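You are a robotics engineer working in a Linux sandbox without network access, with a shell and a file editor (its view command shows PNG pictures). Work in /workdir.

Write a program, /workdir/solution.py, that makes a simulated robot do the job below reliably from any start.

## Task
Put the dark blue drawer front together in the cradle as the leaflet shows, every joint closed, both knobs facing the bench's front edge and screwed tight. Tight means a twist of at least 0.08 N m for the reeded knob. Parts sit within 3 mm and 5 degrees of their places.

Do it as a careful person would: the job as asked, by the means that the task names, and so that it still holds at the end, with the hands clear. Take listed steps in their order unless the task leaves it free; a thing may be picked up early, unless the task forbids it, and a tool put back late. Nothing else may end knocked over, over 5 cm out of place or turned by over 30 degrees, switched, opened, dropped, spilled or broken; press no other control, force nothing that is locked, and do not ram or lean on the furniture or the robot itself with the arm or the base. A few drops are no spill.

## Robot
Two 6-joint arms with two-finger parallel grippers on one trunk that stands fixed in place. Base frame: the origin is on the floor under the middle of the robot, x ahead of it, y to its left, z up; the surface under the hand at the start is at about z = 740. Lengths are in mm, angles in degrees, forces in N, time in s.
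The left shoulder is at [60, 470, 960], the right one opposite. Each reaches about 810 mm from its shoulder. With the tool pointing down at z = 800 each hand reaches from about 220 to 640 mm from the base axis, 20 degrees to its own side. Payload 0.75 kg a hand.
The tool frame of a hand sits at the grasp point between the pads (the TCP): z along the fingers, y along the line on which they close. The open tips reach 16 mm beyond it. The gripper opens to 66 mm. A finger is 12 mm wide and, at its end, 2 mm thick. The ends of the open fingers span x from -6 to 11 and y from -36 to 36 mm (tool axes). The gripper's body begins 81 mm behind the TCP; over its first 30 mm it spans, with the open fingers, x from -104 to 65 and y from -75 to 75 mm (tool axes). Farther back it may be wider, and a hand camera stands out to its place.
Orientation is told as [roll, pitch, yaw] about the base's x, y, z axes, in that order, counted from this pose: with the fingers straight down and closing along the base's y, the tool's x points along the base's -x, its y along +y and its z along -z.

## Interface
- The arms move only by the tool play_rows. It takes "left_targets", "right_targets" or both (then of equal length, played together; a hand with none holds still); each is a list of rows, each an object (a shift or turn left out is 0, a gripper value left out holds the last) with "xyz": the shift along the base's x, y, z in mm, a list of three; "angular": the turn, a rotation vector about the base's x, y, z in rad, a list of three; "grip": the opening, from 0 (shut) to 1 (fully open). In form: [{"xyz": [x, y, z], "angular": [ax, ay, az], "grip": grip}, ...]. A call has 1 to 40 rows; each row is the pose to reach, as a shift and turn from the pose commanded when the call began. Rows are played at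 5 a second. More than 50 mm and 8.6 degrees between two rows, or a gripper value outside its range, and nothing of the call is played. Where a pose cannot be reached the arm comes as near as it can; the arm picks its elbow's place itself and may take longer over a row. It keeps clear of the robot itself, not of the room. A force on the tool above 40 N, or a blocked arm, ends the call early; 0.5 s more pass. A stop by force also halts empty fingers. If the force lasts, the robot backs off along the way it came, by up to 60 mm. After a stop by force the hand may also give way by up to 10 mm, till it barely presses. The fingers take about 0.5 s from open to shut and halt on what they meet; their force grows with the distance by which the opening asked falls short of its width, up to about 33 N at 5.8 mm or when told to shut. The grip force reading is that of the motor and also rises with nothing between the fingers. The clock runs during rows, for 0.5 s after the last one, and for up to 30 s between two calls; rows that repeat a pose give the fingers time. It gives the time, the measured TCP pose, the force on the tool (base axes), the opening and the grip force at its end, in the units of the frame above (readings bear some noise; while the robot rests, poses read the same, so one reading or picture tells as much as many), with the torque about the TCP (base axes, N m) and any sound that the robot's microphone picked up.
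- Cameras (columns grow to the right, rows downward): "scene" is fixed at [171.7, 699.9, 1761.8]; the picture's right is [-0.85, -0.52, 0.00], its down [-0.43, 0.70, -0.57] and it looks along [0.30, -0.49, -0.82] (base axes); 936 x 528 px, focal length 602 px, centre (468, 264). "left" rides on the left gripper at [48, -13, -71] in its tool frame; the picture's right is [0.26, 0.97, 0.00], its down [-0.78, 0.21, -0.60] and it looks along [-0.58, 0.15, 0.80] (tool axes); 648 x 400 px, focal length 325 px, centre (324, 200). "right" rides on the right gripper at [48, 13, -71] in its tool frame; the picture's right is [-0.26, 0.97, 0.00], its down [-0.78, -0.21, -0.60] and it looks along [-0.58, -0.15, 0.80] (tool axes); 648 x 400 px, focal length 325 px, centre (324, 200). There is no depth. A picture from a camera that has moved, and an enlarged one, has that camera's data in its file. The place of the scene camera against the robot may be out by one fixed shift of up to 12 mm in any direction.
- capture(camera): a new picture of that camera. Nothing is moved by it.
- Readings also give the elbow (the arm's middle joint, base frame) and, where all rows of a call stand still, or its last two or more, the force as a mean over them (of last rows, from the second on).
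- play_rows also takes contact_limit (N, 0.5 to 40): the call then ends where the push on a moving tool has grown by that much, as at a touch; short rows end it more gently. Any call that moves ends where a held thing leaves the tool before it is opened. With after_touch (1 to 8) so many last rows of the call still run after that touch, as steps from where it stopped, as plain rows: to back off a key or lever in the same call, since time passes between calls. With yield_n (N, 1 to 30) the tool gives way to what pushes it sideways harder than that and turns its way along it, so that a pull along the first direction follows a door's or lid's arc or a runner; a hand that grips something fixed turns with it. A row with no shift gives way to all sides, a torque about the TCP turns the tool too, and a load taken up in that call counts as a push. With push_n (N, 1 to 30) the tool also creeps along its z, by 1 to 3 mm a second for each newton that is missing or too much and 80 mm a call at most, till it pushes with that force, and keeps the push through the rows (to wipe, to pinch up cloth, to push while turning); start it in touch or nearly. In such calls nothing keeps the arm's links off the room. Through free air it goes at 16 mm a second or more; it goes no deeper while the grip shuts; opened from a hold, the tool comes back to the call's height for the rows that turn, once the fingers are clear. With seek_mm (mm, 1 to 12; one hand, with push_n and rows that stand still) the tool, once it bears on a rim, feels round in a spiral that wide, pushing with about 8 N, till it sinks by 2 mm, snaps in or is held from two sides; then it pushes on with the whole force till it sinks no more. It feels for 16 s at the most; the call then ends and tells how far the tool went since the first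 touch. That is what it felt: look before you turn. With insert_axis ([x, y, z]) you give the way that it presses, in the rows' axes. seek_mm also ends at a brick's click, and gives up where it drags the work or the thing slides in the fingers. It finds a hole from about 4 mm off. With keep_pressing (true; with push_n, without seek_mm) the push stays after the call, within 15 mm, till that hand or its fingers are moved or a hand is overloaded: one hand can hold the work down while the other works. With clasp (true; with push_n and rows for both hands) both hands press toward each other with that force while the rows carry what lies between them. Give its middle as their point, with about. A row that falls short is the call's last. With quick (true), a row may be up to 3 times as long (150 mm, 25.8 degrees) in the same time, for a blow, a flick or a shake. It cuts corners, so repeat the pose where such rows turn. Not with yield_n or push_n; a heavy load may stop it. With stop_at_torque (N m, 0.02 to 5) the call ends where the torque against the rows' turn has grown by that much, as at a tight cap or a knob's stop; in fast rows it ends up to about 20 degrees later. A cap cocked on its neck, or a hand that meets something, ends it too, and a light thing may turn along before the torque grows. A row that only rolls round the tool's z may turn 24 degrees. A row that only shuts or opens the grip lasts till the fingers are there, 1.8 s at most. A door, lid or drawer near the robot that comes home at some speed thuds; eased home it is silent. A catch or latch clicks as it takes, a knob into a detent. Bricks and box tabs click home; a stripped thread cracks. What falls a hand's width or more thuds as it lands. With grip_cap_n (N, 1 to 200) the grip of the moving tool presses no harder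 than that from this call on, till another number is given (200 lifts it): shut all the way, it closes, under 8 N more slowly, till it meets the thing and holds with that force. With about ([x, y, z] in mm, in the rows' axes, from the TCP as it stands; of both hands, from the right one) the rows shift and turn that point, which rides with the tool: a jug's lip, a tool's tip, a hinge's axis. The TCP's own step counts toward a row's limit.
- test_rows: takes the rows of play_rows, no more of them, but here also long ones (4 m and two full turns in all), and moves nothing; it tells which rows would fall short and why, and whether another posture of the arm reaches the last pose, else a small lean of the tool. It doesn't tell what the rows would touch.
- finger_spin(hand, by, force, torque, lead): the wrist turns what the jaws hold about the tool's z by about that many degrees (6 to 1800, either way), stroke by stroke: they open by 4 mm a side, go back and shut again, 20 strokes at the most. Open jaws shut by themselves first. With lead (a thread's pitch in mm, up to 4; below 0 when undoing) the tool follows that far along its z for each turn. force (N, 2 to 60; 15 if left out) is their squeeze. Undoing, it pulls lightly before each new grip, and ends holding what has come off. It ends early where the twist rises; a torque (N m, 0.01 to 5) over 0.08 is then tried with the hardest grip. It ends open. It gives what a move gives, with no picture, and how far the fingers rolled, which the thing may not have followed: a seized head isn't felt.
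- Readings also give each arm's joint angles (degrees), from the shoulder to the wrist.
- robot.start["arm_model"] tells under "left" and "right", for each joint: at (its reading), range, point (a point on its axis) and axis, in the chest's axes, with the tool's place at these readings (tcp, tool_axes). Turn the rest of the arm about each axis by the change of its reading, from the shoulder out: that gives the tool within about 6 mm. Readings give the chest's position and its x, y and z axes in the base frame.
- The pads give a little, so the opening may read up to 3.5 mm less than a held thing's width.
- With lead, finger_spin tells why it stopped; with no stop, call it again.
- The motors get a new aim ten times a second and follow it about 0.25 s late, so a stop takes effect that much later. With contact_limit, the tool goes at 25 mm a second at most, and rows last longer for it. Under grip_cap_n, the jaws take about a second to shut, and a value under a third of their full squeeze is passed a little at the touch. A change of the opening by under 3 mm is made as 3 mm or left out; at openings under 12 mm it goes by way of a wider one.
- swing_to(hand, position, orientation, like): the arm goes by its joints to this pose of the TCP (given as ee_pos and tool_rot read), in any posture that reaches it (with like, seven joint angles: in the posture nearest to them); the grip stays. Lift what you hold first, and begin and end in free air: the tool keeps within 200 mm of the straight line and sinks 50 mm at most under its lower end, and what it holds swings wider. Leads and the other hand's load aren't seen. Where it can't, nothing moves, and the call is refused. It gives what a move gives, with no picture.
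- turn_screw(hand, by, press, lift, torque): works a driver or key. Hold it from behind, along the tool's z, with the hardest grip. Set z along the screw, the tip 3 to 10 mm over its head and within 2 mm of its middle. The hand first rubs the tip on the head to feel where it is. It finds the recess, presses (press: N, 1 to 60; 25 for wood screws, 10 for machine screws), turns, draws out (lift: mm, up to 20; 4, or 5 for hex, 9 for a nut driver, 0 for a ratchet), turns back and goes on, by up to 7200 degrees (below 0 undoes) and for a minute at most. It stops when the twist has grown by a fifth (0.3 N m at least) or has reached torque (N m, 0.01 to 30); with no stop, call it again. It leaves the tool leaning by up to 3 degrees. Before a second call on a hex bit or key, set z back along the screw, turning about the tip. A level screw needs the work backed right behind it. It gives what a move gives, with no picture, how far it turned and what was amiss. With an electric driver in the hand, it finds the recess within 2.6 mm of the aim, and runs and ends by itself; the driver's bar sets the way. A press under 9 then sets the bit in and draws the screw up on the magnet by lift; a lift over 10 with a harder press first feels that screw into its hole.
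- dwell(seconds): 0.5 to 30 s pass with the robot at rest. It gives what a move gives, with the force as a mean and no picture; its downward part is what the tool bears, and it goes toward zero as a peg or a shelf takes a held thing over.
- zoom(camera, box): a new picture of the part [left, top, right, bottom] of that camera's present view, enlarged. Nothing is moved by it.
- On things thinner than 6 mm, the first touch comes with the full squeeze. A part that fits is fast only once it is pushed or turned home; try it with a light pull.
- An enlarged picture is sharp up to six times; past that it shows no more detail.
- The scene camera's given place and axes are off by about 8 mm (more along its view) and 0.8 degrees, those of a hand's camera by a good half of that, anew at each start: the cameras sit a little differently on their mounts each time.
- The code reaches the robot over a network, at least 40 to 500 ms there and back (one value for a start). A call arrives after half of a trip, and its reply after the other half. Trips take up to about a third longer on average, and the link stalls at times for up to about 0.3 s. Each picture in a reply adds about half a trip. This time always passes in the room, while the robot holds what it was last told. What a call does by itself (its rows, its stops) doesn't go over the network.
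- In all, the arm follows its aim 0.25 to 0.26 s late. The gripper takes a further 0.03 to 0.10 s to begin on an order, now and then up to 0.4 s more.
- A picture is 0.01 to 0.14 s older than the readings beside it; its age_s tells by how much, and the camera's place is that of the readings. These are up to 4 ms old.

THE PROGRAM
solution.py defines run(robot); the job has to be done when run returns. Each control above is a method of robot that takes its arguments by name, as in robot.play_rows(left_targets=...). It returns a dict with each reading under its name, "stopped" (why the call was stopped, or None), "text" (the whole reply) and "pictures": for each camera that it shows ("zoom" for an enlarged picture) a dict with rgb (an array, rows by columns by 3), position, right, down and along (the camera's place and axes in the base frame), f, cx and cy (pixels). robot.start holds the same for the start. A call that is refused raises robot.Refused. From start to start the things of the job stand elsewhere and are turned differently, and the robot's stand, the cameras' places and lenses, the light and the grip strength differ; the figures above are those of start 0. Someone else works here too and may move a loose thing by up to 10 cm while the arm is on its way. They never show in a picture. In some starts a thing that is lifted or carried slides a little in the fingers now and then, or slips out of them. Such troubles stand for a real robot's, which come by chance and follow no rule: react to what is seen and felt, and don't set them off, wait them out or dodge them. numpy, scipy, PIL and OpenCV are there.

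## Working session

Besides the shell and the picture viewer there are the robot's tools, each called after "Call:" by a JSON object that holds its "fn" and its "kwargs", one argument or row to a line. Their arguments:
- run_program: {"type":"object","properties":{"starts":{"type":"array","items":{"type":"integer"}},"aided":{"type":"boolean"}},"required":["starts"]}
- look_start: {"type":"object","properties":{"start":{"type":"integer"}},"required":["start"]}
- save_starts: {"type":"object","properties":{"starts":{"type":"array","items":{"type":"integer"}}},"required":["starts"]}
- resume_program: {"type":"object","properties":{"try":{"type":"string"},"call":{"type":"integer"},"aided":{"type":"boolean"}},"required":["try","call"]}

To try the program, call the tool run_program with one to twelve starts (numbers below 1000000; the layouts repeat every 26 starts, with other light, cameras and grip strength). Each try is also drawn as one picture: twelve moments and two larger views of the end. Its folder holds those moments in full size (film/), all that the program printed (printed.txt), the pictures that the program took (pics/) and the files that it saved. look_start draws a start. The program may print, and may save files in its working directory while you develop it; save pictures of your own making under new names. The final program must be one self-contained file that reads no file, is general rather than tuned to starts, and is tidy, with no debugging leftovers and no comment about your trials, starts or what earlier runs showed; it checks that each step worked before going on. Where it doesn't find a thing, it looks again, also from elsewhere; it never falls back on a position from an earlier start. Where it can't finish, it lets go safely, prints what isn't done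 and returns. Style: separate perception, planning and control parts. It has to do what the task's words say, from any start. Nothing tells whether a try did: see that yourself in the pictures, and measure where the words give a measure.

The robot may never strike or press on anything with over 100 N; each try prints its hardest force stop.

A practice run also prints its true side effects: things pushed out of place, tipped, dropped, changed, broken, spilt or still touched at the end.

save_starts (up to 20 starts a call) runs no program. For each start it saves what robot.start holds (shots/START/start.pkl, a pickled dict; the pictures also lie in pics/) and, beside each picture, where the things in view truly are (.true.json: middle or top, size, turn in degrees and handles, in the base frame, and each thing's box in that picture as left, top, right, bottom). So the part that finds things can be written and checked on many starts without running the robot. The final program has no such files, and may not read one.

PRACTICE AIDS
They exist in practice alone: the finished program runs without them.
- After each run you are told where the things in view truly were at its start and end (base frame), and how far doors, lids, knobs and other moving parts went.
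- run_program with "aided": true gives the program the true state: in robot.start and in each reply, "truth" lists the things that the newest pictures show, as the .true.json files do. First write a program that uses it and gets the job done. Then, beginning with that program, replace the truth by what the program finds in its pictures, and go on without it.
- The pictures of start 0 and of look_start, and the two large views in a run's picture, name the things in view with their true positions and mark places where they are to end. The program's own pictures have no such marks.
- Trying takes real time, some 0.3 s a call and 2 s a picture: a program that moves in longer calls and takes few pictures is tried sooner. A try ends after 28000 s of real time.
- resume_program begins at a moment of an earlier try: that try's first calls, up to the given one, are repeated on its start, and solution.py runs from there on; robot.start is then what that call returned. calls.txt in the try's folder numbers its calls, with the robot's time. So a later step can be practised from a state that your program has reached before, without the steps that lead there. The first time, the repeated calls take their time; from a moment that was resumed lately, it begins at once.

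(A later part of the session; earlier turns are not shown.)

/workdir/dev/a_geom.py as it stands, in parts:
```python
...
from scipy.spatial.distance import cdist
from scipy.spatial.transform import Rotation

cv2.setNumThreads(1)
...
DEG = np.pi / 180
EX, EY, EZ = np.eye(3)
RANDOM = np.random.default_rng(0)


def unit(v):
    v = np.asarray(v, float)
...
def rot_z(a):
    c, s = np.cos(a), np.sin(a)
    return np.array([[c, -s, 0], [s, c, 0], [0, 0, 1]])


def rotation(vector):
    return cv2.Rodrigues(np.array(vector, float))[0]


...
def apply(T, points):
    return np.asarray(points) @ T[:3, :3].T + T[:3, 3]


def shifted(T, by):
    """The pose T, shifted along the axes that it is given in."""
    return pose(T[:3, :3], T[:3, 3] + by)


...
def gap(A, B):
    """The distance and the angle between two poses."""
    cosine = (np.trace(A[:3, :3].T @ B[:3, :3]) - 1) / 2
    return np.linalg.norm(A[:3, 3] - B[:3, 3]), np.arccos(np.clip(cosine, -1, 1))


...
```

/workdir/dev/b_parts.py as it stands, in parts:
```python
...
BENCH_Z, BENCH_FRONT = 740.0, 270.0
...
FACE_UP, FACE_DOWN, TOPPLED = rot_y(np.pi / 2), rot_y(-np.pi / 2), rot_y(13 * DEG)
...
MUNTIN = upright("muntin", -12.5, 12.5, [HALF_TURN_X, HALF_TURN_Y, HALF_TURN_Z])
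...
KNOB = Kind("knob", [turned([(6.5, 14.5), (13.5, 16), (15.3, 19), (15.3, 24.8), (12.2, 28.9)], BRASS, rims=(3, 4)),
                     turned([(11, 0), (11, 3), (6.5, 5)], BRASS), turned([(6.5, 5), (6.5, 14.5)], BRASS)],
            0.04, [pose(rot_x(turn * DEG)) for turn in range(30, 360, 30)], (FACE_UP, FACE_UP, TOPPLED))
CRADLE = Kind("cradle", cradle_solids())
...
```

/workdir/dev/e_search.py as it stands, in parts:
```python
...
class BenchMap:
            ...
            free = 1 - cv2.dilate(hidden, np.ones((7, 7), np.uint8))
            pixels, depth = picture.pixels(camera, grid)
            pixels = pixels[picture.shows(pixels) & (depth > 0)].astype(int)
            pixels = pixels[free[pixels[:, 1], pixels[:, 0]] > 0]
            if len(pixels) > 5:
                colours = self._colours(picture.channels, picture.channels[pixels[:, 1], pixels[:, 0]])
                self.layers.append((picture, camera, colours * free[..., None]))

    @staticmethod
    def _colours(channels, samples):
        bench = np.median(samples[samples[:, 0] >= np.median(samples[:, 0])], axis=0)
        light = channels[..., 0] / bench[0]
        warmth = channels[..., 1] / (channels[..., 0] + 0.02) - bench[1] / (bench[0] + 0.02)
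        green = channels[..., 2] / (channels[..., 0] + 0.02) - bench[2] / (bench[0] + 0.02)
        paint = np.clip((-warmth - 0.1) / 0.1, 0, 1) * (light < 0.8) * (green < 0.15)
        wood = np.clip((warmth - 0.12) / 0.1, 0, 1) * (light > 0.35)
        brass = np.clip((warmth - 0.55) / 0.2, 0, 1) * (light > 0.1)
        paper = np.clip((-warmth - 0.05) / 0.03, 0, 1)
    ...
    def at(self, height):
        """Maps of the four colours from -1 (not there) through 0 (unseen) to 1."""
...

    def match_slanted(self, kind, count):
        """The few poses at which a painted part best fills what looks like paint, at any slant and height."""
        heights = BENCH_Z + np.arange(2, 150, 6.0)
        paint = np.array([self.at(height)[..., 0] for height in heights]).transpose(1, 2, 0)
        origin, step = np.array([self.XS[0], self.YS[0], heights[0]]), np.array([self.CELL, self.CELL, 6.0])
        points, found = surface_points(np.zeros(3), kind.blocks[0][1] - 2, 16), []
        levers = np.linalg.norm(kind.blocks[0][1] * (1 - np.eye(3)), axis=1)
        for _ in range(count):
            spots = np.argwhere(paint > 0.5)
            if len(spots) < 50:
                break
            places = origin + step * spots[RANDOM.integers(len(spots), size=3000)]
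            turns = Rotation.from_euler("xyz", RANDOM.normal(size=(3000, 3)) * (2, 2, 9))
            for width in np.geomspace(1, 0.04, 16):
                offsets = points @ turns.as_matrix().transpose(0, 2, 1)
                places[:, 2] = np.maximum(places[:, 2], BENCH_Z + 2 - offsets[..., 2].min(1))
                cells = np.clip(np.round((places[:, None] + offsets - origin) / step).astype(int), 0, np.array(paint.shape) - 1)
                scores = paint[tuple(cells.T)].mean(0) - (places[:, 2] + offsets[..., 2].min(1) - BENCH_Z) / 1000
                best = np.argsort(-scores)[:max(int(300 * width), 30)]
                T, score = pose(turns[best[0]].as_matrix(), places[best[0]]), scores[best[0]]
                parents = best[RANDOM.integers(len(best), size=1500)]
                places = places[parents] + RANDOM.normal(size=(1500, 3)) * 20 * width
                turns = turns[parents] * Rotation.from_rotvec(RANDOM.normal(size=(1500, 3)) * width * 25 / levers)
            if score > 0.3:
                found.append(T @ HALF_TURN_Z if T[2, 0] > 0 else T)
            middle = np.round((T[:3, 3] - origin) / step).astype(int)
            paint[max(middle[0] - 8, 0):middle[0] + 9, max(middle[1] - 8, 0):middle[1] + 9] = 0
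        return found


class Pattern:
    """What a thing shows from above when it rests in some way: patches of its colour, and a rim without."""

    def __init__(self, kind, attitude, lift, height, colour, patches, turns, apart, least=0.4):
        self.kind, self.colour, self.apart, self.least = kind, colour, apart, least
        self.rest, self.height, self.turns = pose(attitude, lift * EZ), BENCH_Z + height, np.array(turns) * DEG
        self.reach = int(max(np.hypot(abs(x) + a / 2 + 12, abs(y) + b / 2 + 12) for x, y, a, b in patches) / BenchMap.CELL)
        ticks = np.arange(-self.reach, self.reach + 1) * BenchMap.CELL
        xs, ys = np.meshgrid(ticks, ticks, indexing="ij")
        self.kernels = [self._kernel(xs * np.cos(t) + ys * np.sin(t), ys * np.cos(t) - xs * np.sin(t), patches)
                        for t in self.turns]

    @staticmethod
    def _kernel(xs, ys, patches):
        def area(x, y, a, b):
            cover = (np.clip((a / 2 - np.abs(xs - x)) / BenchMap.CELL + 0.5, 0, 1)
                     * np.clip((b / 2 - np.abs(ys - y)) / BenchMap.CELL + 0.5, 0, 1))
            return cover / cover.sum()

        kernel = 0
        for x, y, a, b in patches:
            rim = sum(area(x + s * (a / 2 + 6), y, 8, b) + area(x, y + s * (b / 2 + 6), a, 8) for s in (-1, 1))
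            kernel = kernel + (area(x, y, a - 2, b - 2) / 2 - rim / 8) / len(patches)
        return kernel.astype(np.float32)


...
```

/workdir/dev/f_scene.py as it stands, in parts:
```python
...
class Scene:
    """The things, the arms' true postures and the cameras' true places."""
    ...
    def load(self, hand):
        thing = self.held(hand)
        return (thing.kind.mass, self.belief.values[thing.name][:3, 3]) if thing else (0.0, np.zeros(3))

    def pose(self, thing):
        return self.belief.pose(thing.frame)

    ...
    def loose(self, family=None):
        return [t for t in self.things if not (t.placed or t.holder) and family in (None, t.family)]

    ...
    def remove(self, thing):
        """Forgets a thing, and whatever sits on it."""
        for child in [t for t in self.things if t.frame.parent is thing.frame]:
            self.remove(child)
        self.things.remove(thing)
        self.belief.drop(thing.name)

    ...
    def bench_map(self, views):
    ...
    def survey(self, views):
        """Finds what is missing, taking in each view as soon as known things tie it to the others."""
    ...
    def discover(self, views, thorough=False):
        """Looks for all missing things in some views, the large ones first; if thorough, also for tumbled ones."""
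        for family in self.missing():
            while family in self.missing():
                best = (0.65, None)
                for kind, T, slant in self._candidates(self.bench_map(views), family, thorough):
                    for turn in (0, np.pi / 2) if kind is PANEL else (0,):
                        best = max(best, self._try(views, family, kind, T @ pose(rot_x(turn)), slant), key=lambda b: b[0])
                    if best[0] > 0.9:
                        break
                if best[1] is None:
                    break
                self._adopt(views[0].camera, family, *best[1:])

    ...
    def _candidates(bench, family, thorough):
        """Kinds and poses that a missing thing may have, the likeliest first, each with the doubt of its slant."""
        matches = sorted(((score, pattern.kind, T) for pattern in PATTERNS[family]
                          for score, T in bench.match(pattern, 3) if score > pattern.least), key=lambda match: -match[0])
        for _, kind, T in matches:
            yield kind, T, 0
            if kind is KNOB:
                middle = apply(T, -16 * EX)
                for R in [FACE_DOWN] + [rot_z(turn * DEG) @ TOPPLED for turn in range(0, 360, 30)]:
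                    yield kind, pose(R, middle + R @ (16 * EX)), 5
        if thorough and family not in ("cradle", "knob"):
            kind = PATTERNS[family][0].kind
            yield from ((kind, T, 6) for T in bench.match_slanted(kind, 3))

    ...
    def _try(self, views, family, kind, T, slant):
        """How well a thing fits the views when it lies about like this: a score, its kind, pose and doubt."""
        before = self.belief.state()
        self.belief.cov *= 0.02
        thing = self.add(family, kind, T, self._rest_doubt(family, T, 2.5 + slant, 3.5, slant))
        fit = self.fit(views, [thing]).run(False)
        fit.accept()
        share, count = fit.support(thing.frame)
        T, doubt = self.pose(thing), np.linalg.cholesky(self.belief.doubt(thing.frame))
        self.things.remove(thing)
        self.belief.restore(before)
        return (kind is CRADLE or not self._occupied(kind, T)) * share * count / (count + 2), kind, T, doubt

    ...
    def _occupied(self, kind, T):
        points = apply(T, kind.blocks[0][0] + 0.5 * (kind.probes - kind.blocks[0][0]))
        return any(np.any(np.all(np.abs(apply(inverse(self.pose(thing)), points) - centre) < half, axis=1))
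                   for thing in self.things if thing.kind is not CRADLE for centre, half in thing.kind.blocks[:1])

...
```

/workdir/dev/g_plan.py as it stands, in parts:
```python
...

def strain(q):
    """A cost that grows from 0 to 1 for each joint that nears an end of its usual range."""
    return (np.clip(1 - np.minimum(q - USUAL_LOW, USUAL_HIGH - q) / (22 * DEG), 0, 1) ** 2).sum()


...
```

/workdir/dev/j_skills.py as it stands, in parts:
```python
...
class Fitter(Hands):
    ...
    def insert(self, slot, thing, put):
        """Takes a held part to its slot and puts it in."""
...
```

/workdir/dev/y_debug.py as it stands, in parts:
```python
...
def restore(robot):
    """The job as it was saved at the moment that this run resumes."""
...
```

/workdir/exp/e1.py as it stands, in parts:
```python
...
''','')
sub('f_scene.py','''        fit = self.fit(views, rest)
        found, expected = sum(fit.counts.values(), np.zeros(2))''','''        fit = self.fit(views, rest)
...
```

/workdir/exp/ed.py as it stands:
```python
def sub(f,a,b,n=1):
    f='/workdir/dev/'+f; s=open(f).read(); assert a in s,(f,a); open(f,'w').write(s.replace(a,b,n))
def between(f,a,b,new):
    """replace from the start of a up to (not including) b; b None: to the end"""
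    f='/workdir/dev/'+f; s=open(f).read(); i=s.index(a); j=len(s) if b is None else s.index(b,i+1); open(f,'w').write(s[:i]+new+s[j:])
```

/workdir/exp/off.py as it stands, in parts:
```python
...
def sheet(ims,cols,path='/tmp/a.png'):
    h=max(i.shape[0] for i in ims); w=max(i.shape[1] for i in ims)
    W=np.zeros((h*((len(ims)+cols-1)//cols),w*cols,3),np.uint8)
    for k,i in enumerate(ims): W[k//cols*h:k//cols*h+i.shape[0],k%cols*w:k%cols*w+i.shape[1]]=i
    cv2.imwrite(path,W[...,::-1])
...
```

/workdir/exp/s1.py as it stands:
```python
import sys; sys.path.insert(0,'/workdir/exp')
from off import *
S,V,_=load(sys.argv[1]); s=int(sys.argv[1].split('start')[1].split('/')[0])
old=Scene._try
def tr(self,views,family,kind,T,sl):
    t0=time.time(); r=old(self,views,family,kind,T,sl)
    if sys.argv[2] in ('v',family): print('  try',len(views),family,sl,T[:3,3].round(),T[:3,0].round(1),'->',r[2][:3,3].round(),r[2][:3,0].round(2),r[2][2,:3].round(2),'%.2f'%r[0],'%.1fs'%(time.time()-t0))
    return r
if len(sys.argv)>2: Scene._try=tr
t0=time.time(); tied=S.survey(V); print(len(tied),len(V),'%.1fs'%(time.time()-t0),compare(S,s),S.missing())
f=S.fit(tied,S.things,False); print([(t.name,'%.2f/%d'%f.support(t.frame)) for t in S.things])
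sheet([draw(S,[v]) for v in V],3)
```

View /tmp/a.png

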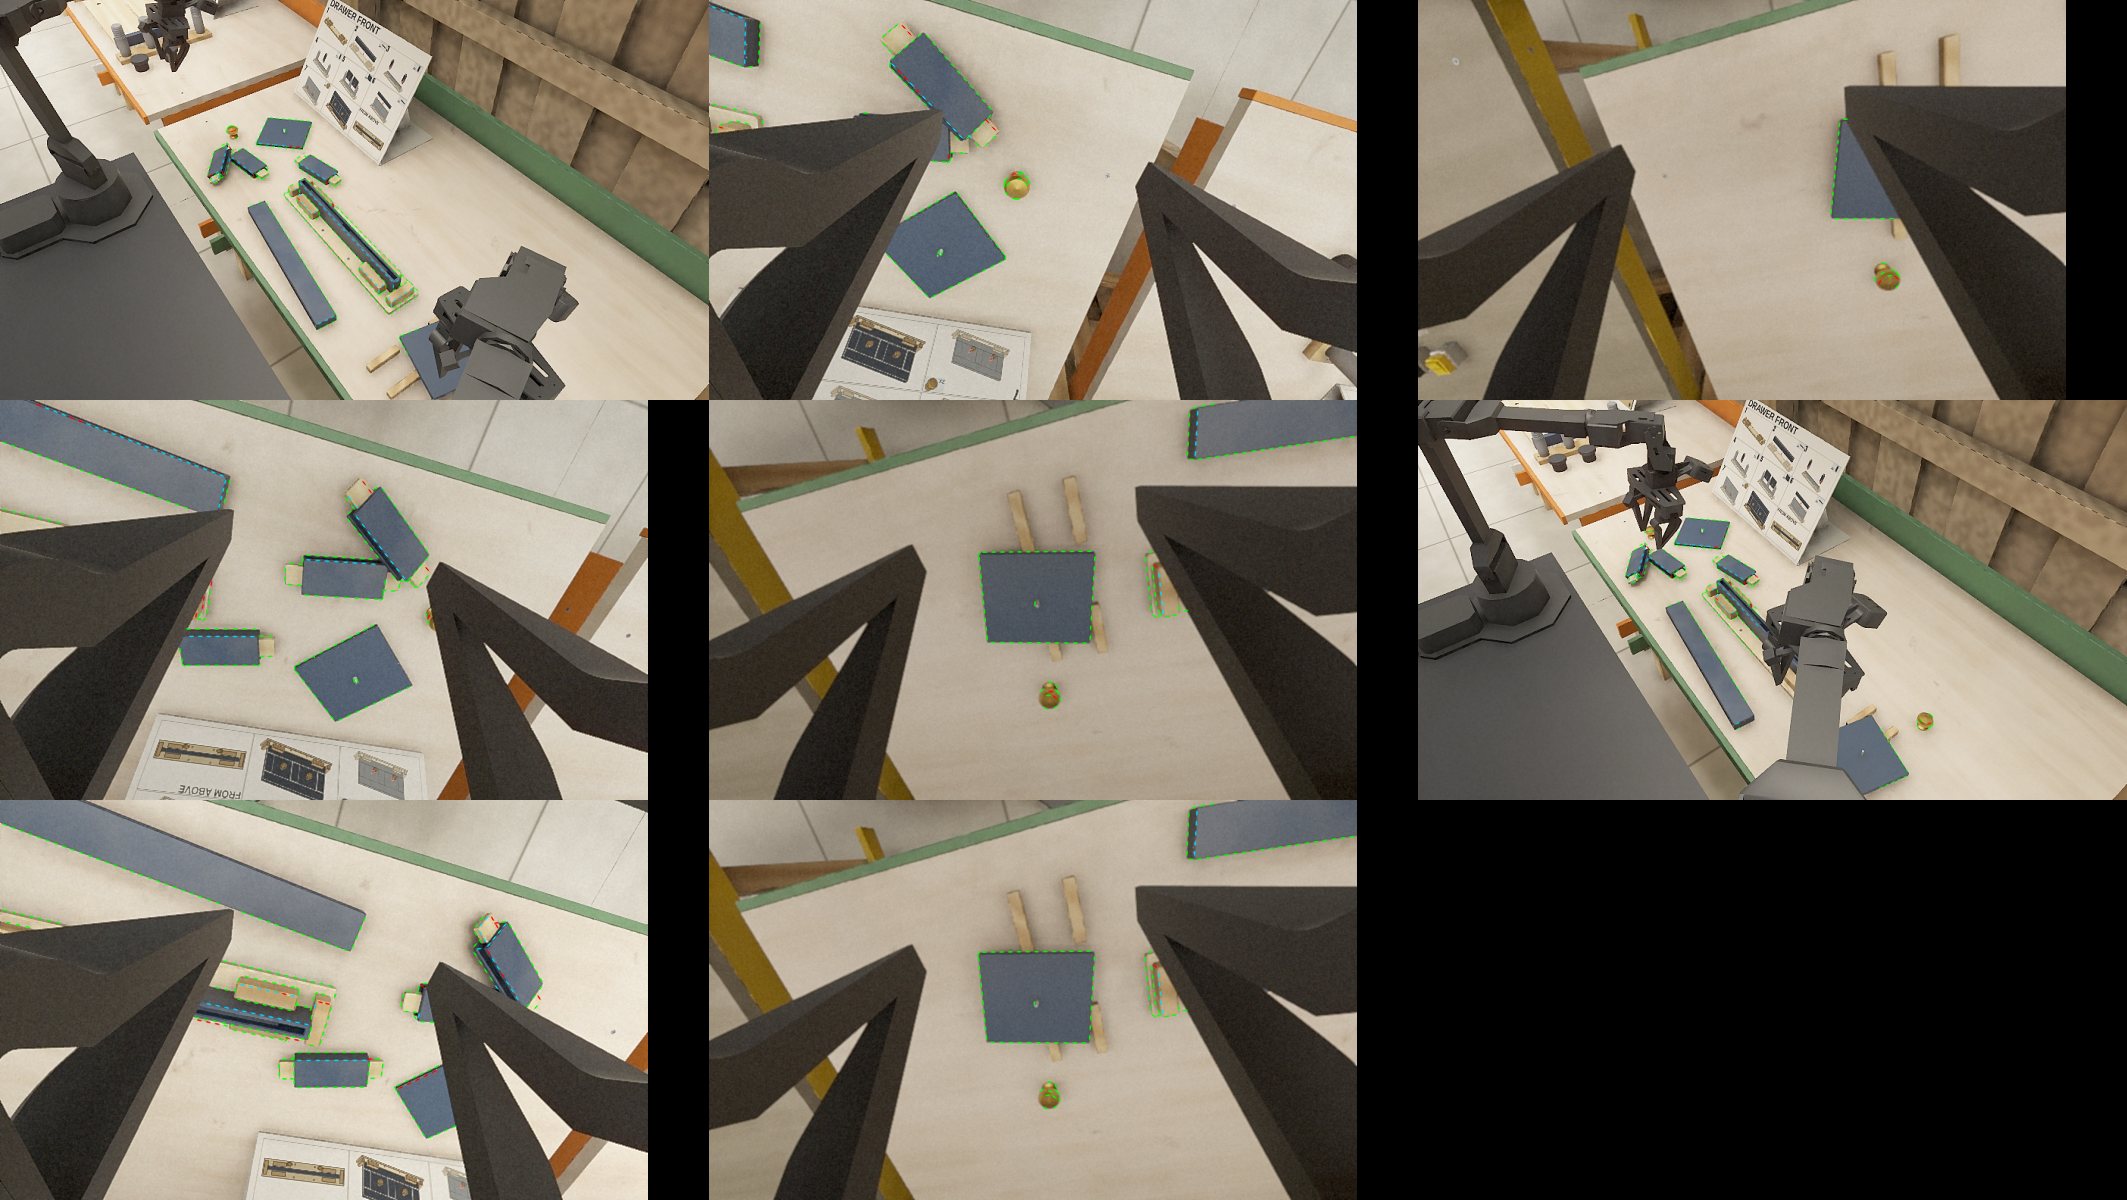

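```bash
cd /workdir; cat > /tmp/e.py <<'EOF'
import sys; sys.path.insert(0,'/workdir/exp')
from ed import *
sub('f_scene.py','''            yield from ((kind, T, 6) for T in bench.match_slanted(kind, 3))''','''            length = EZ if family == "upright" else EY
            for T, roll in itertools.product(bench.match_slanted(kind, 3), (0, -25, 25, -50, 50, 90)):
                yield kind, T @ pose(rotation(roll * DEG * length)), 6''')
sub('f_scene.py','''        return (kind is CRADLE or not self._occupied(kind, T)) * share * count / (count + 2), kind, T, doubt''','''        score = share * count / (count + 2) - 0.07 * bool(slant)
        return score * (kind is CRADLE or not self._occupied(kind, T)), kind, T, doubt''')
sub('f_scene.py','''                for kind, T, slant in self._candidates(self.bench_map(views), family, thorough):''','''                for kind, T, slant in self._candidates(self.bench_map(views), family, thorough):''')
EOF
python3 /tmp/e.py; cat > exp/s3.py <<'EOF'
# the slanted search alone, on parts that the ordinary search finds
import sys; sys.path.insert(0,'/workdir/exp')
from off import *
oc=Scene._candidates
for f in sys.argv[1:]:
    S,V,_=load(f); Scene._candidates=staticmethod(oc); tied=S.survey(V)
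    Scene._candidates=staticmethod(lambda b,fam,th:(c for c in oc(b,fam,th) if c[2]))
    out=[]
    for t in [t for t in S.loose() if t.kind is not KNOB]:
        things,state=list(S.things),S.belief.state(); T=S.pose(t); S.remove(t); t0=time.time(); S.discover(tied,True)
        new=[x for x in S.things if x not in things]
        if new:
            N=S.pose(new[0]); out.append('%s %.1f/%.0f %.0fs'%(t.family[:2],gap(N,T)[0],np.degrees(np.arccos(np.abs((N[:3,:3].T@T[:3,:3]).diagonal()).min().clip(0,1))),time.time()-t0))
        else: out.append(t.family+' NONE')
        S.things=things; S.belief.restore(state)
    print(f[5:],' | '.join(out),flush=True)
EOF
(python3 exp/s3.py runs/018_start6/survey0110.pkl runs/018_start6/survey0120.pkl $(ls runs/020_start{0,1,2}/survey001*) > /tmp/o1 2>&1 &) ; python3 exp/s3.py $(ls runs/020_start{3,4,5,8,17}/survey001*); sleep 5; cat /tmp/o1
```

```text
020_start17/survey0011.pkl pa 0.2/0 4s | panel NONE | upright NONE | ra 0.2/3 5s | ra 0.5/0 5s | upright NONE | upright NONE
020_start3/survey0011.pkl pa 0.1/0 3s | pa 0.2/0 5s | upright NONE | rail NONE | ra 0.3/1 5s | upright NONE | upright NONE
020_start4/survey0011.pkl ra 0.3/1 5s | ra 1.1/1 4s | upright NONE | panel NONE | pa 0.3/0 4s | upright NONE | upright NONE
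020_start5/survey0011.pkl pa 0.5/0 9s | upright NONE | upright NONE | rail NONE | ra 0.3/1 5s | pa 0.3/0 8s | upright NONE
020_start8/survey0011.pkl pa 0.1/0 4s | upright NONE | upright NONE | ra 39.4/59 9s | ra 7.2/3 9s | pa 2.0/2 8s | upright NONE
018_start6/survey0110.pkl ra 37.0/17 8s | upright NONE | panel NONE | up 0.2/1 5s | pa 1.7/1 6s | up 0.1/0 6s
018_start6/survey0120.pkl ra 1.7/0 11s | upright NONE | pa 0.1/0 9s | up 0.3/1 6s | pa 1.9/1 5s | upright NONE
020_start0/survey0011.pkl ra 0.8/1 5s | rail NONE | pa 0.4/1 4s | pa 0.3/0 8s | upright NONE | upright NONE | upright NONE
020_start1/survey0011.pkl ra 0.4/0 6s | ra 0.6/1 4s | pa 0.2/0 8s | upright NONE | upright NONE | up 0.5/1 5s | panel NONE
020_start2/survey0011.pkl rail NONE | ra 1.4/4 6s | pa 8.9/87 6s | pa 0.1/0 8s | upright NONE | upright NONE | upright NONE
```

```bash
cd /workdir; cat > /tmp/d.py <<'EOF'
import sys; sys.path.insert(0,'/workdir/exp')
from off import *
ims=[]
for f in sys.argv[1:]:
    S,V,_=load(f); tied=S.survey(V)
    for t in [t for t in S.loose() if t.family=='upright'][:2]:
        things,state=list(S.things),S.belief.state(); T=S.pose(t); S.remove(t); b=S.bench_map(tied)
        print('true',T[:3,3].round(),T[2,:3].round(1))
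        for N in b.match_slanted(MUNTIN,3): print('   ',N[:3,3].round(),N[2,:3].round(1))
        S.things=things; S.belief.restore(state)
    ims+=[np.repeat(((b.at(h)[...,0]+1)*127).astype(np.uint8)[...,None],3,2) for h in BENCH_Z+np.array([8.,38,80,140])]
sheet(ims,4)
EOF
python3 /tmp/d.py runs/020_start{3,5,0}/survey0011.pkl
```

```text
true [313. 401. 750.] [-1. -0.  0.]
    [183. 449. 903.] [-0.7  0.5  0.5]
    [305. 386. 791.] [-0.  -0.1 -1. ]
    [682. 302. 788.] [-0.7  0.   0.7]
true [397. 406. 750.] [-1.  0.  0.]
    [389. 422. 790.] [-0.4 -0.1  0.9]
    [686. 304. 784.] [-0.7  0.1  0.7]
    [641. 312. 819.] [-0.6 -0.2 -0.7]
true [449. 431. 750.] [-1. -0. -0.]
    [433. 433. 790.] [-0.5 -0.4 -0.7]
    [718. 429. 791.] [-0.7 -0.1 -0.7]
    [657. 474. 926.] [-0. -0. -1.]
true [331. 422. 750.] [-1. -0.  0.]
    [326. 430. 795.] [-0.1  0.4 -0.9]
    [721. 427. 787.] [-0.7 -0.2 -0.7]
    [655. 476. 931.] [-0.  0.  1.]
true [319. 387. 750.] [-1.  0. -0.]
    [310. 390. 792.] [-0.   0.1  1. ]
    [699. 458. 790.] [-0.5 -0.1  0.8]
    [665. 500. 921.] [-0.  0. -1.]
true [410. 426. 750.] [-1.  0. -0.]
    [393. 413. 795.] [-0.1  0.3  0.9]
    [700. 459. 790.] [-0.5 -0.1  0.8]
    [659. 502. 929.] [-0. -0.  1.]
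```

View /tmp/a.png

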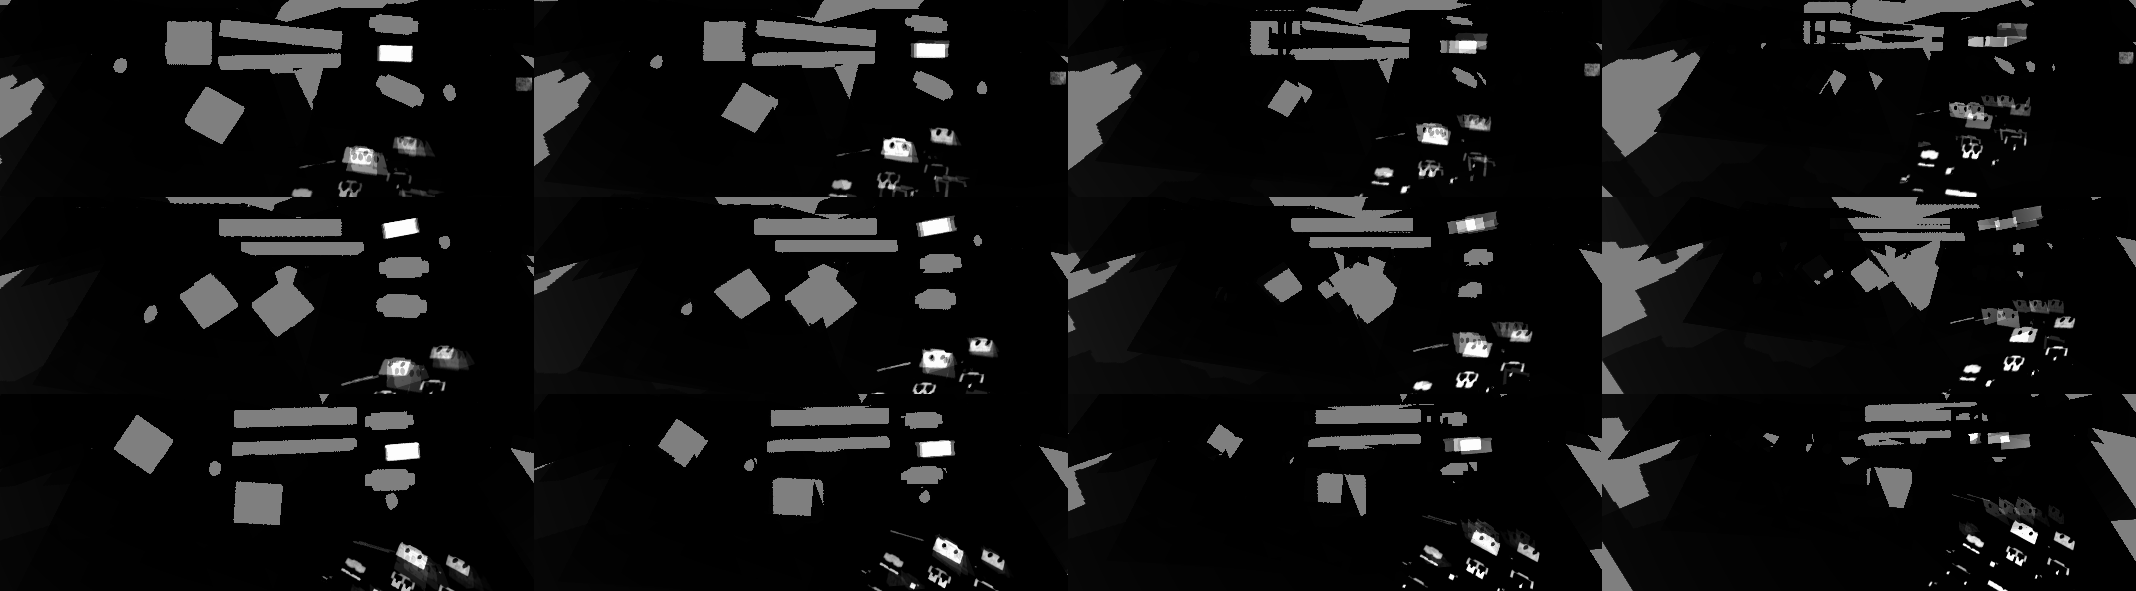

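```bash
cd /workdir; cat > /tmp/e.py <<'EOF'
import sys; sys.path.insert(0,'/workdir/exp')
from ed import *
sub('a_geom.py','from scipy.spatial.transform import Rotation\n','')
sub('a_geom.py','RANDOM = np.random.default_rng(0)\n','')
sub('g_plan.py','''

def strain(q):''','''RANDOM = np.random.default_rng(0)


def strain(q):''')
between('e_search.py','''
    def match_slanted''','''

class Pattern:''','')
open('/workdir/dev/e_search.py','a').write('''

def tumbled(kind, T):
    """The poses in which a part that has fallen would show from above much as it does at T."""
    def on_bench(there):
        return shifted(there, (BENCH_Z - apply(there, kind.shape.points)[:, 2].min()) * EZ)

    if kind is KNOB:
        attitudes = [FACE_DOWN] + [rot_z(turn * DEG) @ TOPPLED for turn in range(0, 360, 30)]
        return [on_bench(pose(R, T[:3, 3] + 16 * R[:, 0])) for R in attitudes]
    level = np.flatnonzero(np.abs(T[2, :3]) < 0.5)
    spans = np.ptp(kind.shape.points, axis=0)[level[::-1]]
    rises = sorted(itertools.product((0, -20, 20, -40, 40), repeat=2), key=np.linalg.norm)[1:]
    leans = np.arcsin(np.clip(rises / spans, -0.8, 0.8)) @ np.eye(3)[level]
    return [on_bench(T @ pose(rotation(lean))) for lean in leans] + [shifted(T, lift * EZ) for lift in (20, 40, 57)]
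''')
between('f_scene.py','''        for _, kind, T in matches:
            yield kind, T, 0''','''    @staticmethod
    def _rest_doubt''','''        yield from ((kind, T, 0) for _, kind, T in matches)
        if family == "knob" or thorough and family != "cradle":
            yield from ((kind, there, 5) for _, kind, T in matches[:3] for there in tumbled(kind, T))

''')
sub('f_scene.py','2.5 + slant, 3.5, slant))','2.5 + slant / 2, 3.5 + slant / 3, slant))')
sub('f_scene.py','if best[0] > 0.9:','if best[0] > 0.88:')
EOF
python3 /tmp/e.py; python3 exp/s1.py runs/020_start7/survey0412.pkl knob | awk '$(NF-1)>0.5 || !/try/';  for n in 0110 0120 0129; do python3 exp/s1.py runs/018_start6/survey$n.pkl upright | awk '$(NF-1)>0.6 || !/try/'; done
```

```text
  try 3 knob 5 [324. 528. 769.] [0. 0. 1.] -> [328. 527. 768.] [ 0.04 -0.05  1.  ] [1.   0.05 0.04] 0.82 0.1s
  try 3 knob 5 [332. 542. 751.] [ 0.5  0.8 -0.2] -> [330. 543. 753.] [0.17 0.98 0.05] [0.05 0.11 0.99] 0.58 0.1s
  try 3 knob 5 [ 247. -325.  751.] [-0.8  0.5 -0.2] -> [ 249. -330.  749.] [-0.88  0.45 -0.17] [-0.17  0.02  0.98] 0.60 0.1s
4 8 4.0s pa/ra[ 73 -46  84] up/ra[  79 -126   85] ra/ra[ 79  32 158] ra/ra[78 33 12] pa/ra[ 71 111  85] up/ra[77 31 85] up/st[ -41 -142   98] cradle [514.   34.3] 0.4 kn/kn[-5 -7  0] kn/kn[-66  -9  -1] []
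[('panel 8', '0.43/7'), ('upright 12', '1.00/11'), ('rail 17', '0.97/60'), ('rail 19', '1.00/12'), ('panel 22', '1.00/6'), ('upright 25', '0.00/0'), ('upright 31', '1.00/6'), ('cradle 35', '0.97/133'), ('knob 39', '0.88/33'), ('knob 95', '1.00/15')]
  try 8 upright 0 [360. 531. 750.] [ 0.  0. -1.] -> [359. 529. 753.] [-0.02 -0.02 -1.  ] [-1.    0.   -0.03] 0.62 0.2s
  try 8 upright 5 [360. 531. 758.] [ 0.4 -0.3 -0.9] -> [359. 528. 758.] [ 0.38 -0.26 -0.89] [-0.89 -0.46  0.01] 0.77 0.2s
  try 8 upright 5 [360. 531. 765.] [ 0.4 -0.1 -0.9] -> [359. 528. 758.] [ 0.38 -0.26 -0.89] [-0.89 -0.46  0.01] 0.76 0.2s
  try 8 upright 5 [360. 531. 765.] [ 0.3 -0.4 -0.9] -> [359. 528. 758.] [ 0.37 -0.26 -0.89] [-0.89 -0.46  0.  ] 0.77 0.2s
  try 8 upright 5 [360. 531. 763.] [ 0.7 -0.5 -0.6] -> [359. 528. 758.] [ 0.38 -0.26 -0.89] [-0.89 -0.46  0.  ] 0.77 0.2s
  try 8 upright 5 [360. 531. 769.] [ 0.7 -0.4 -0.6] -> [359. 528. 758.] [ 0.38 -0.26 -0.89] [-0.89 -0.46  0.  ] 0.77 0.2s
  try 8 upright 5 [360. 531. 769.] [ 0.6 -0.6 -0.6] -> [359. 528. 758.] [ 0.38 -0.26 -0.89] [-0.89 -0.46  0.01] 0.76 0.2s
  try 8 upright 5 [360. 531. 771.] [ 0.5 -0.  -0.9] -> [359. 528. 758.] [ 0.38 -0.26 -0.89] [-0.89 -0.46  0.  ] 0.76 0.2s
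  try 8 upright 5 [360. 531. 771.] [ 0.2 -0.5 -0.9] -> [359. 528. 758.] [ 0.38 -0.26 -0.89] [-0.89 -0.46  0.  ] 0.77 0.2s
  try 8 upright 5 [360. 531. 775.] [ 0.8 -0.3 -0.6] -> [359. 528. 759.] [ 0.38 -0.27 -0.89] [-0.89 -0.46  0.  ] 0.77 0.2s
  try 8 upright 5 [360. 531. 775.] [ 0.5 -0.7 -0.6] -> [359. 528. 758.] [ 0.38 -0.27 -0.89] [-0.89 -0.46  0.  ] 0.76 0.2s
  try 8 upright 5 [360. 531. 790.] [ 0.  0. -1.] -> [358. 528. 758.] [ 0.37 -0.26 -0.89] [-0.89 -0.45  0.  ] 0.76 0.2s
  try 8 upright 5 [360. 519. 761.] [ 0.5 -0.3 -0.8] -> [359. 528. 758.] [ 0.38 -0.26 -0.89] [-0.89  0.46 -0.  ] 0.73 0.2s
  try 8 upright 5 [360. 519. 767.] [ 0.5 -0.4 -0.8] -> [359. 528. 758.] [ 0.38 -0.26 -0.89] [-0.89  0.46 -0.  ] 0.74 0.2s
  try 8 upright 5 [360. 519. 767.] [ 0.5 -0.3  0.8] -> [359. 528. 756.] [ 0.24 -0.15  0.96] [0.96 0.28 0.02] 0.62 0.2s
  try 8 upright 5 [360. 519. 767.] [ 0.5 -0.3 -0.8] -> [359. 528. 758.] [ 0.38 -0.26 -0.89] [-0.89  0.46 -0.01] 0.73 0.2s
  try 8 upright 5 [360. 519. 767.] [ 0.5 -0.4  0.8] -> [359. 528. 757.] [ 0.24 -0.18  0.95] [ 0.95  0.3  -0.  ] 0.61 0.2s
  try 8 upright 5 [360. 519. 761.] [ 0.5 -0.3 -0.8] -> [359. 528. 758.] [ 0.38 -0.26 -0.89] [-0.89  0.46 -0.  ] 0.73 0.2s
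  try 8 upright 5 [360. 519. 767.] [ 0.5 -0.4 -0.8] -> [359. 528. 758.] [ 0.38 -0.26 -0.89] [-0.89  0.46 -0.  ] 0.74 0.2s
  try 8 upright 5 [360. 519. 767.] [ 0.5 -0.3  0.8] -> [359. 528. 756.] [ 0.24 -0.15  0.96] [0.96 0.28 0.02] 0.62 0.2s
  try 8 upright 5 [360. 519. 767.] [ 0.5 -0.3 -0.8] -> [359. 528. 758.] [ 0.38 -0.26 -0.89] [-0.89  0.46 -0.01] 0.73 0.2s
  try 8 upright 5 [360. 519. 767.] [ 0.5 -0.4  0.8] -> [359. 528. 757.] [ 0.24 -0.18  0.95] [ 0.95  0.3  -0.  ] 0.61 0.2s
  try 8 upright 5 [360. 519. 772.] [ 0.6 -0.2 -0.8] -> [359. 528. 758.] [ 0.38 -0.26 -0.89] [-0.89  0.46 -0.  ] 0.74 0.2s
  try 8 upright 5 [360. 519. 772.] [ 0.6 -0.2 -0.8] -> [359. 528. 758.] [ 0.38 -0.26 -0.89] [-0.89  0.46 -0.  ] 0.74 0.2s
8 8 17.2s ra/ra[ 4 -5  0] ra/ra[60 44 12] up/st[ 6 -6 -1] cradle [477.1 134.2] -0.2 pa/pa[ 4 -6 -1] up/mu[ 6 -5  0] kn/kn[ 5 -8 -1] kn/kn[ 6 -4 -1] pa/kn[127 -79  -6] up/st[28 51  9] []
[('rail 7', '1.00/177'), ('rail 9', '1.00/43'), ('upright 17', '0.97/93'), ('cradle 27', '0.93/255'), ('panel 33', '0.99/129'), ('upright 37', '0.99/83'), ('knob 39', '0.86/36'), ('knob 46', '0.74/27'), ('panel 55', '1.00/128'), ('upright 151', '0.85/127')]
  try 14 upright 5 [360. 531. 758.] [ 0.4 -0.3 -0.9] -> [359. 528. 759.] [ 0.37 -0.26 -0.89] [-0.89 -0.45  0.01] 0.76 0.3s
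  try 14 upright 5 [360. 531. 765.] [ 0.4 -0.1 -0.9] -> [359. 528. 759.] [ 0.37 -0.25 -0.89] [-0.89 -0.45  0.01] 0.77 0.3s
  try 14 upright 5 [360. 531. 765.] [ 0.3 -0.4 -0.9] -> [359. 528. 759.] [ 0.37 -0.26 -0.89] [-0.89 -0.45  0.01] 0.78 0.3s
  try 14 upright 5 [360. 531. 763.] [ 0.7 -0.5 -0.6] -> [359. 528. 759.] [ 0.37 -0.26 -0.89] [-0.89 -0.45  0.01] 0.77 0.3s
  try 14 upright 5 [360. 531. 764.] [ 0.2  0.2 -1. ] -> [359. 528. 760.] [ 0.34 -0.23 -0.91] [-0.91 -0.41  0.02] 0.67 0.2s
  try 14 upright 5 [360. 531. 769.] [ 0.7 -0.4 -0.6] -> [359. 528. 759.] [ 0.37 -0.26 -0.89] [-0.89 -0.45  0.01] 0.77 0.3s
  try 14 upright 5 [360. 531. 769.] [ 0.6 -0.6 -0.6] -> [359. 528. 759.] [ 0.37 -0.26 -0.89] [-0.89 -0.45  0.01] 0.77 0.3s
  try 14 upright 5 [360. 531. 771.] [ 0.5 -0.  -0.9] -> [359. 528. 759.] [ 0.37 -0.26 -0.89] [-0.89 -0.45  0.01] 0.77 0.3s
  try 14 upright 5 [360. 531. 771.] [ 0.2 -0.5 -0.9] -> [359. 528. 759.] [ 0.37 -0.26 -0.89] [-0.89 -0.45  0.01] 0.77 0.3s
  try 14 upright 5 [360. 531. 775.] [ 0.8 -0.3 -0.6] -> [359. 528. 759.] [ 0.37 -0.26 -0.89] [-0.89 -0.45  0.01] 0.78 0.3s
  try 14 upright 5 [360. 531. 775.] [ 0.5 -0.7 -0.6] -> [359. 528. 759.] [ 0.37 -0.26 -0.89] [-0.89 -0.45  0.01] 0.78 0.3s
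  try 14 upright 5 [363. 519. 761.] [ 0.5 -0.3 -0.8] -> [359. 528. 759.] [ 0.37 -0.25 -0.89] [-0.89  0.45 -0.01] 0.75 0.3s
  try 14 upright 5 [363. 519. 767.] [ 0.5 -0.4 -0.8] -> [359. 528. 759.] [ 0.37 -0.25 -0.89] [-0.89  0.45 -0.01] 0.75 0.3s
  try 14 upright 5 [363. 519. 767.] [ 0.5 -0.3 -0.8] -> [359. 528. 759.] [ 0.37 -0.25 -0.89] [-0.89  0.45 -0.01] 0.75 0.3s
  try 14 upright 5 [363. 519. 761.] [ 0.5 -0.3 -0.8] -> [359. 528. 759.] [ 0.37 -0.25 -0.89] [-0.89  0.45 -0.01] 0.75 0.3s
  try 14 upright 5 [363. 519. 767.] [ 0.5 -0.4 -0.8] -> [359. 528. 759.] [ 0.37 -0.25 -0.89] [-0.89  0.45 -0.01] 0.75 0.3s
  try 14 upright 5 [363. 519. 767.] [ 0.5 -0.3 -0.8] -> [359. 528. 759.] [ 0.37 -0.25 -0.89] [-0.89  0.45 -0.01] 0.75 0.3s
  try 14 upright 5 [363. 519. 772.] [ 0.6 -0.2 -0.8] -> [359. 528. 759.] [ 0.37 -0.26 -0.89] [-0.89  0.45 -0.01] 0.75 0.3s
  try 14 upright 5 [363. 519. 772.] [ 0.6 -0.2 -0.8] -> [359. 528. 759.] [ 0.37 -0.26 -0.89] [-0.89  0.45 -0.01] 0.75 0.3s
14 14 27.9s ra/ra[ 4 -5  1] ra/ra[60 43 12] up/st[ 7 -6 -2] cradle [476.9 133.6] -0.3 pa/pa[ 3 -7  0] up/mu[ 7 -5  0] kn/kn[ 3 -8 -1] kn/kn[ 8 -4 -1] pa/kn[128 -80  -6] up/st[28 51  9] []
[('rail 7', '1.00/277'), ('rail 9', '1.00/113'), ('upright 17', '0.96/155'), ('cradle 27', '0.89/470'), ('panel 33', '0.99/232'), ('upright 37', '0.98/152'), ('knob 39', '0.81/69'), ('knob 46', '0.82/62'), ('panel 55', '1.00/208'), ('upright 165', '0.86/207')]
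  try 20 upright 5 [357. 531. 758.] [ 0.4 -0.3 -0.9] -> [357. 531. 759.] [ 0.37 -0.25 -0.9 ] [-0.9  -0.44  0.01] 0.78 0.3s
  try 20 upright 5 [357. 531. 765.] [ 0.4 -0.1 -0.9] -> [357. 531. 759.] [ 0.37 -0.25 -0.9 ] [-0.9  -0.44  0.01] 0.78 0.3s
  try 20 upright 5 [357. 531. 765.] [ 0.3 -0.4 -0.9] -> [357. 531. 759.] [ 0.37 -0.25 -0.9 ] [-0.9  -0.44  0.01] 0.78 0.3s
  try 20 upright 5 [357. 531. 763.] [ 0.7 -0.5 -0.6] -> [357. 531. 759.] [ 0.37 -0.25 -0.89] [-0.89 -0.45  0.  ] 0.77 0.4s
  try 20 upright 5 [357. 531. 769.] [ 0.7 -0.4 -0.6] -> [357. 531. 759.] [ 0.37 -0.25 -0.89] [-0.89 -0.45  0.01] 0.78 0.4s
  try 20 upright 5 [357. 531. 769.] [ 0.6 -0.6 -0.6] -> [357. 531. 759.] [ 0.37 -0.25 -0.89] [-0.89 -0.45  0.01] 0.77 0.4s
  try 20 upright 5 [357. 531. 771.] [ 0.5 -0.  -0.9] -> [357. 531. 759.] [ 0.37 -0.25 -0.9 ] [-0.9  -0.45  0.01] 0.77 0.4s
  try 20 upright 5 [357. 531. 771.] [ 0.2 -0.5 -0.9] -> [357. 531. 759.] [ 0.37 -0.25 -0.9 ] [-0.9  -0.45  0.01] 0.77 0.3s
  try 20 upright 5 [357. 531. 775.] [ 0.8 -0.3 -0.6] -> [357. 531. 759.] [ 0.37 -0.26 -0.89] [-0.89 -0.45  0.  ] 0.77 0.3s
  try 20 upright 5 [357. 531. 775.] [ 0.5 -0.7 -0.6] -> [357. 531. 759.] [ 0.37 -0.25 -0.89] [-0.89 -0.45  0.  ] 0.77 0.3s
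  try 20 upright 5 [360. 522. 761.] [ 0.5 -0.3 -0.8] -> [357. 531. 759.] [ 0.37 -0.25 -0.9 ] [-0.9   0.44 -0.01] 0.75 0.4s
  try 20 upright 5 [360. 522. 767.] [ 0.5 -0.4 -0.8] -> [357. 531. 759.] [ 0.37 -0.25 -0.9 ] [-0.9   0.44 -0.01] 0.75 0.4s
  try 20 upright 5 [360. 522. 767.] [ 0.5 -0.3 -0.8] -> [357. 531. 759.] [ 0.37 -0.25 -0.9 ] [-0.9   0.45 -0.01] 0.75 0.3s
  try 20 upright 5 [360. 522. 761.] [ 0.5 -0.3 -0.8] -> [357. 531. 759.] [ 0.37 -0.25 -0.9 ] [-0.9   0.44 -0.01] 0.75 0.4s
  try 20 upright 5 [360. 522. 767.] [ 0.5 -0.4 -0.8] -> [357. 531. 759.] [ 0.37 -0.25 -0.9 ] [-0.9   0.44 -0.01] 0.75 0.4s
  try 20 upright 5 [360. 522. 767.] [ 0.5 -0.3 -0.8] -> [357. 531. 759.] [ 0.37 -0.25 -0.9 ] [-0.9   0.45 -0.01] 0.75 0.4s
  try 20 upright 5 [360. 522. 772.] [ 0.6 -0.2 -0.8] -> [357. 531. 759.] [ 0.37 -0.25 -0.9 ] [-0.9   0.44 -0.01] 0.75 0.3s
  try 20 upright 5 [360. 522. 772.] [ 0.6 -0.2 -0.8] -> [357. 531. 759.] [ 0.37 -0.25 -0.9 ] [-0.9   0.44 -0.01] 0.75 0.3s
20 20 49.5s ra/ra[ 4 -3  1] ra/ra[60 46 12] up/st[ 5 -3 -2] cradle [476.8 136.3] -0.0 pa/pa[ 4 -5  0] up/mu[ 5 -3  0] kn/kn[ 5 -2 -1] pa/kn[126 -77  -6] up/st[26 54  9] kn/kn[ 4 -5  0] []
[('rail 7', '1.00/402'), ('rail 9', '1.00/179'), ('upright 17', '0.97/253'), ('cradle 27', '0.91/756'), ('panel 33', '0.98/284'), ('upright 37', '0.99/236'), ('knob 46', '0.80/91'), ('panel 55', '1.00/337'), ('upright 177', '0.86/259'), ('knob 220', '0.79/104')]
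```

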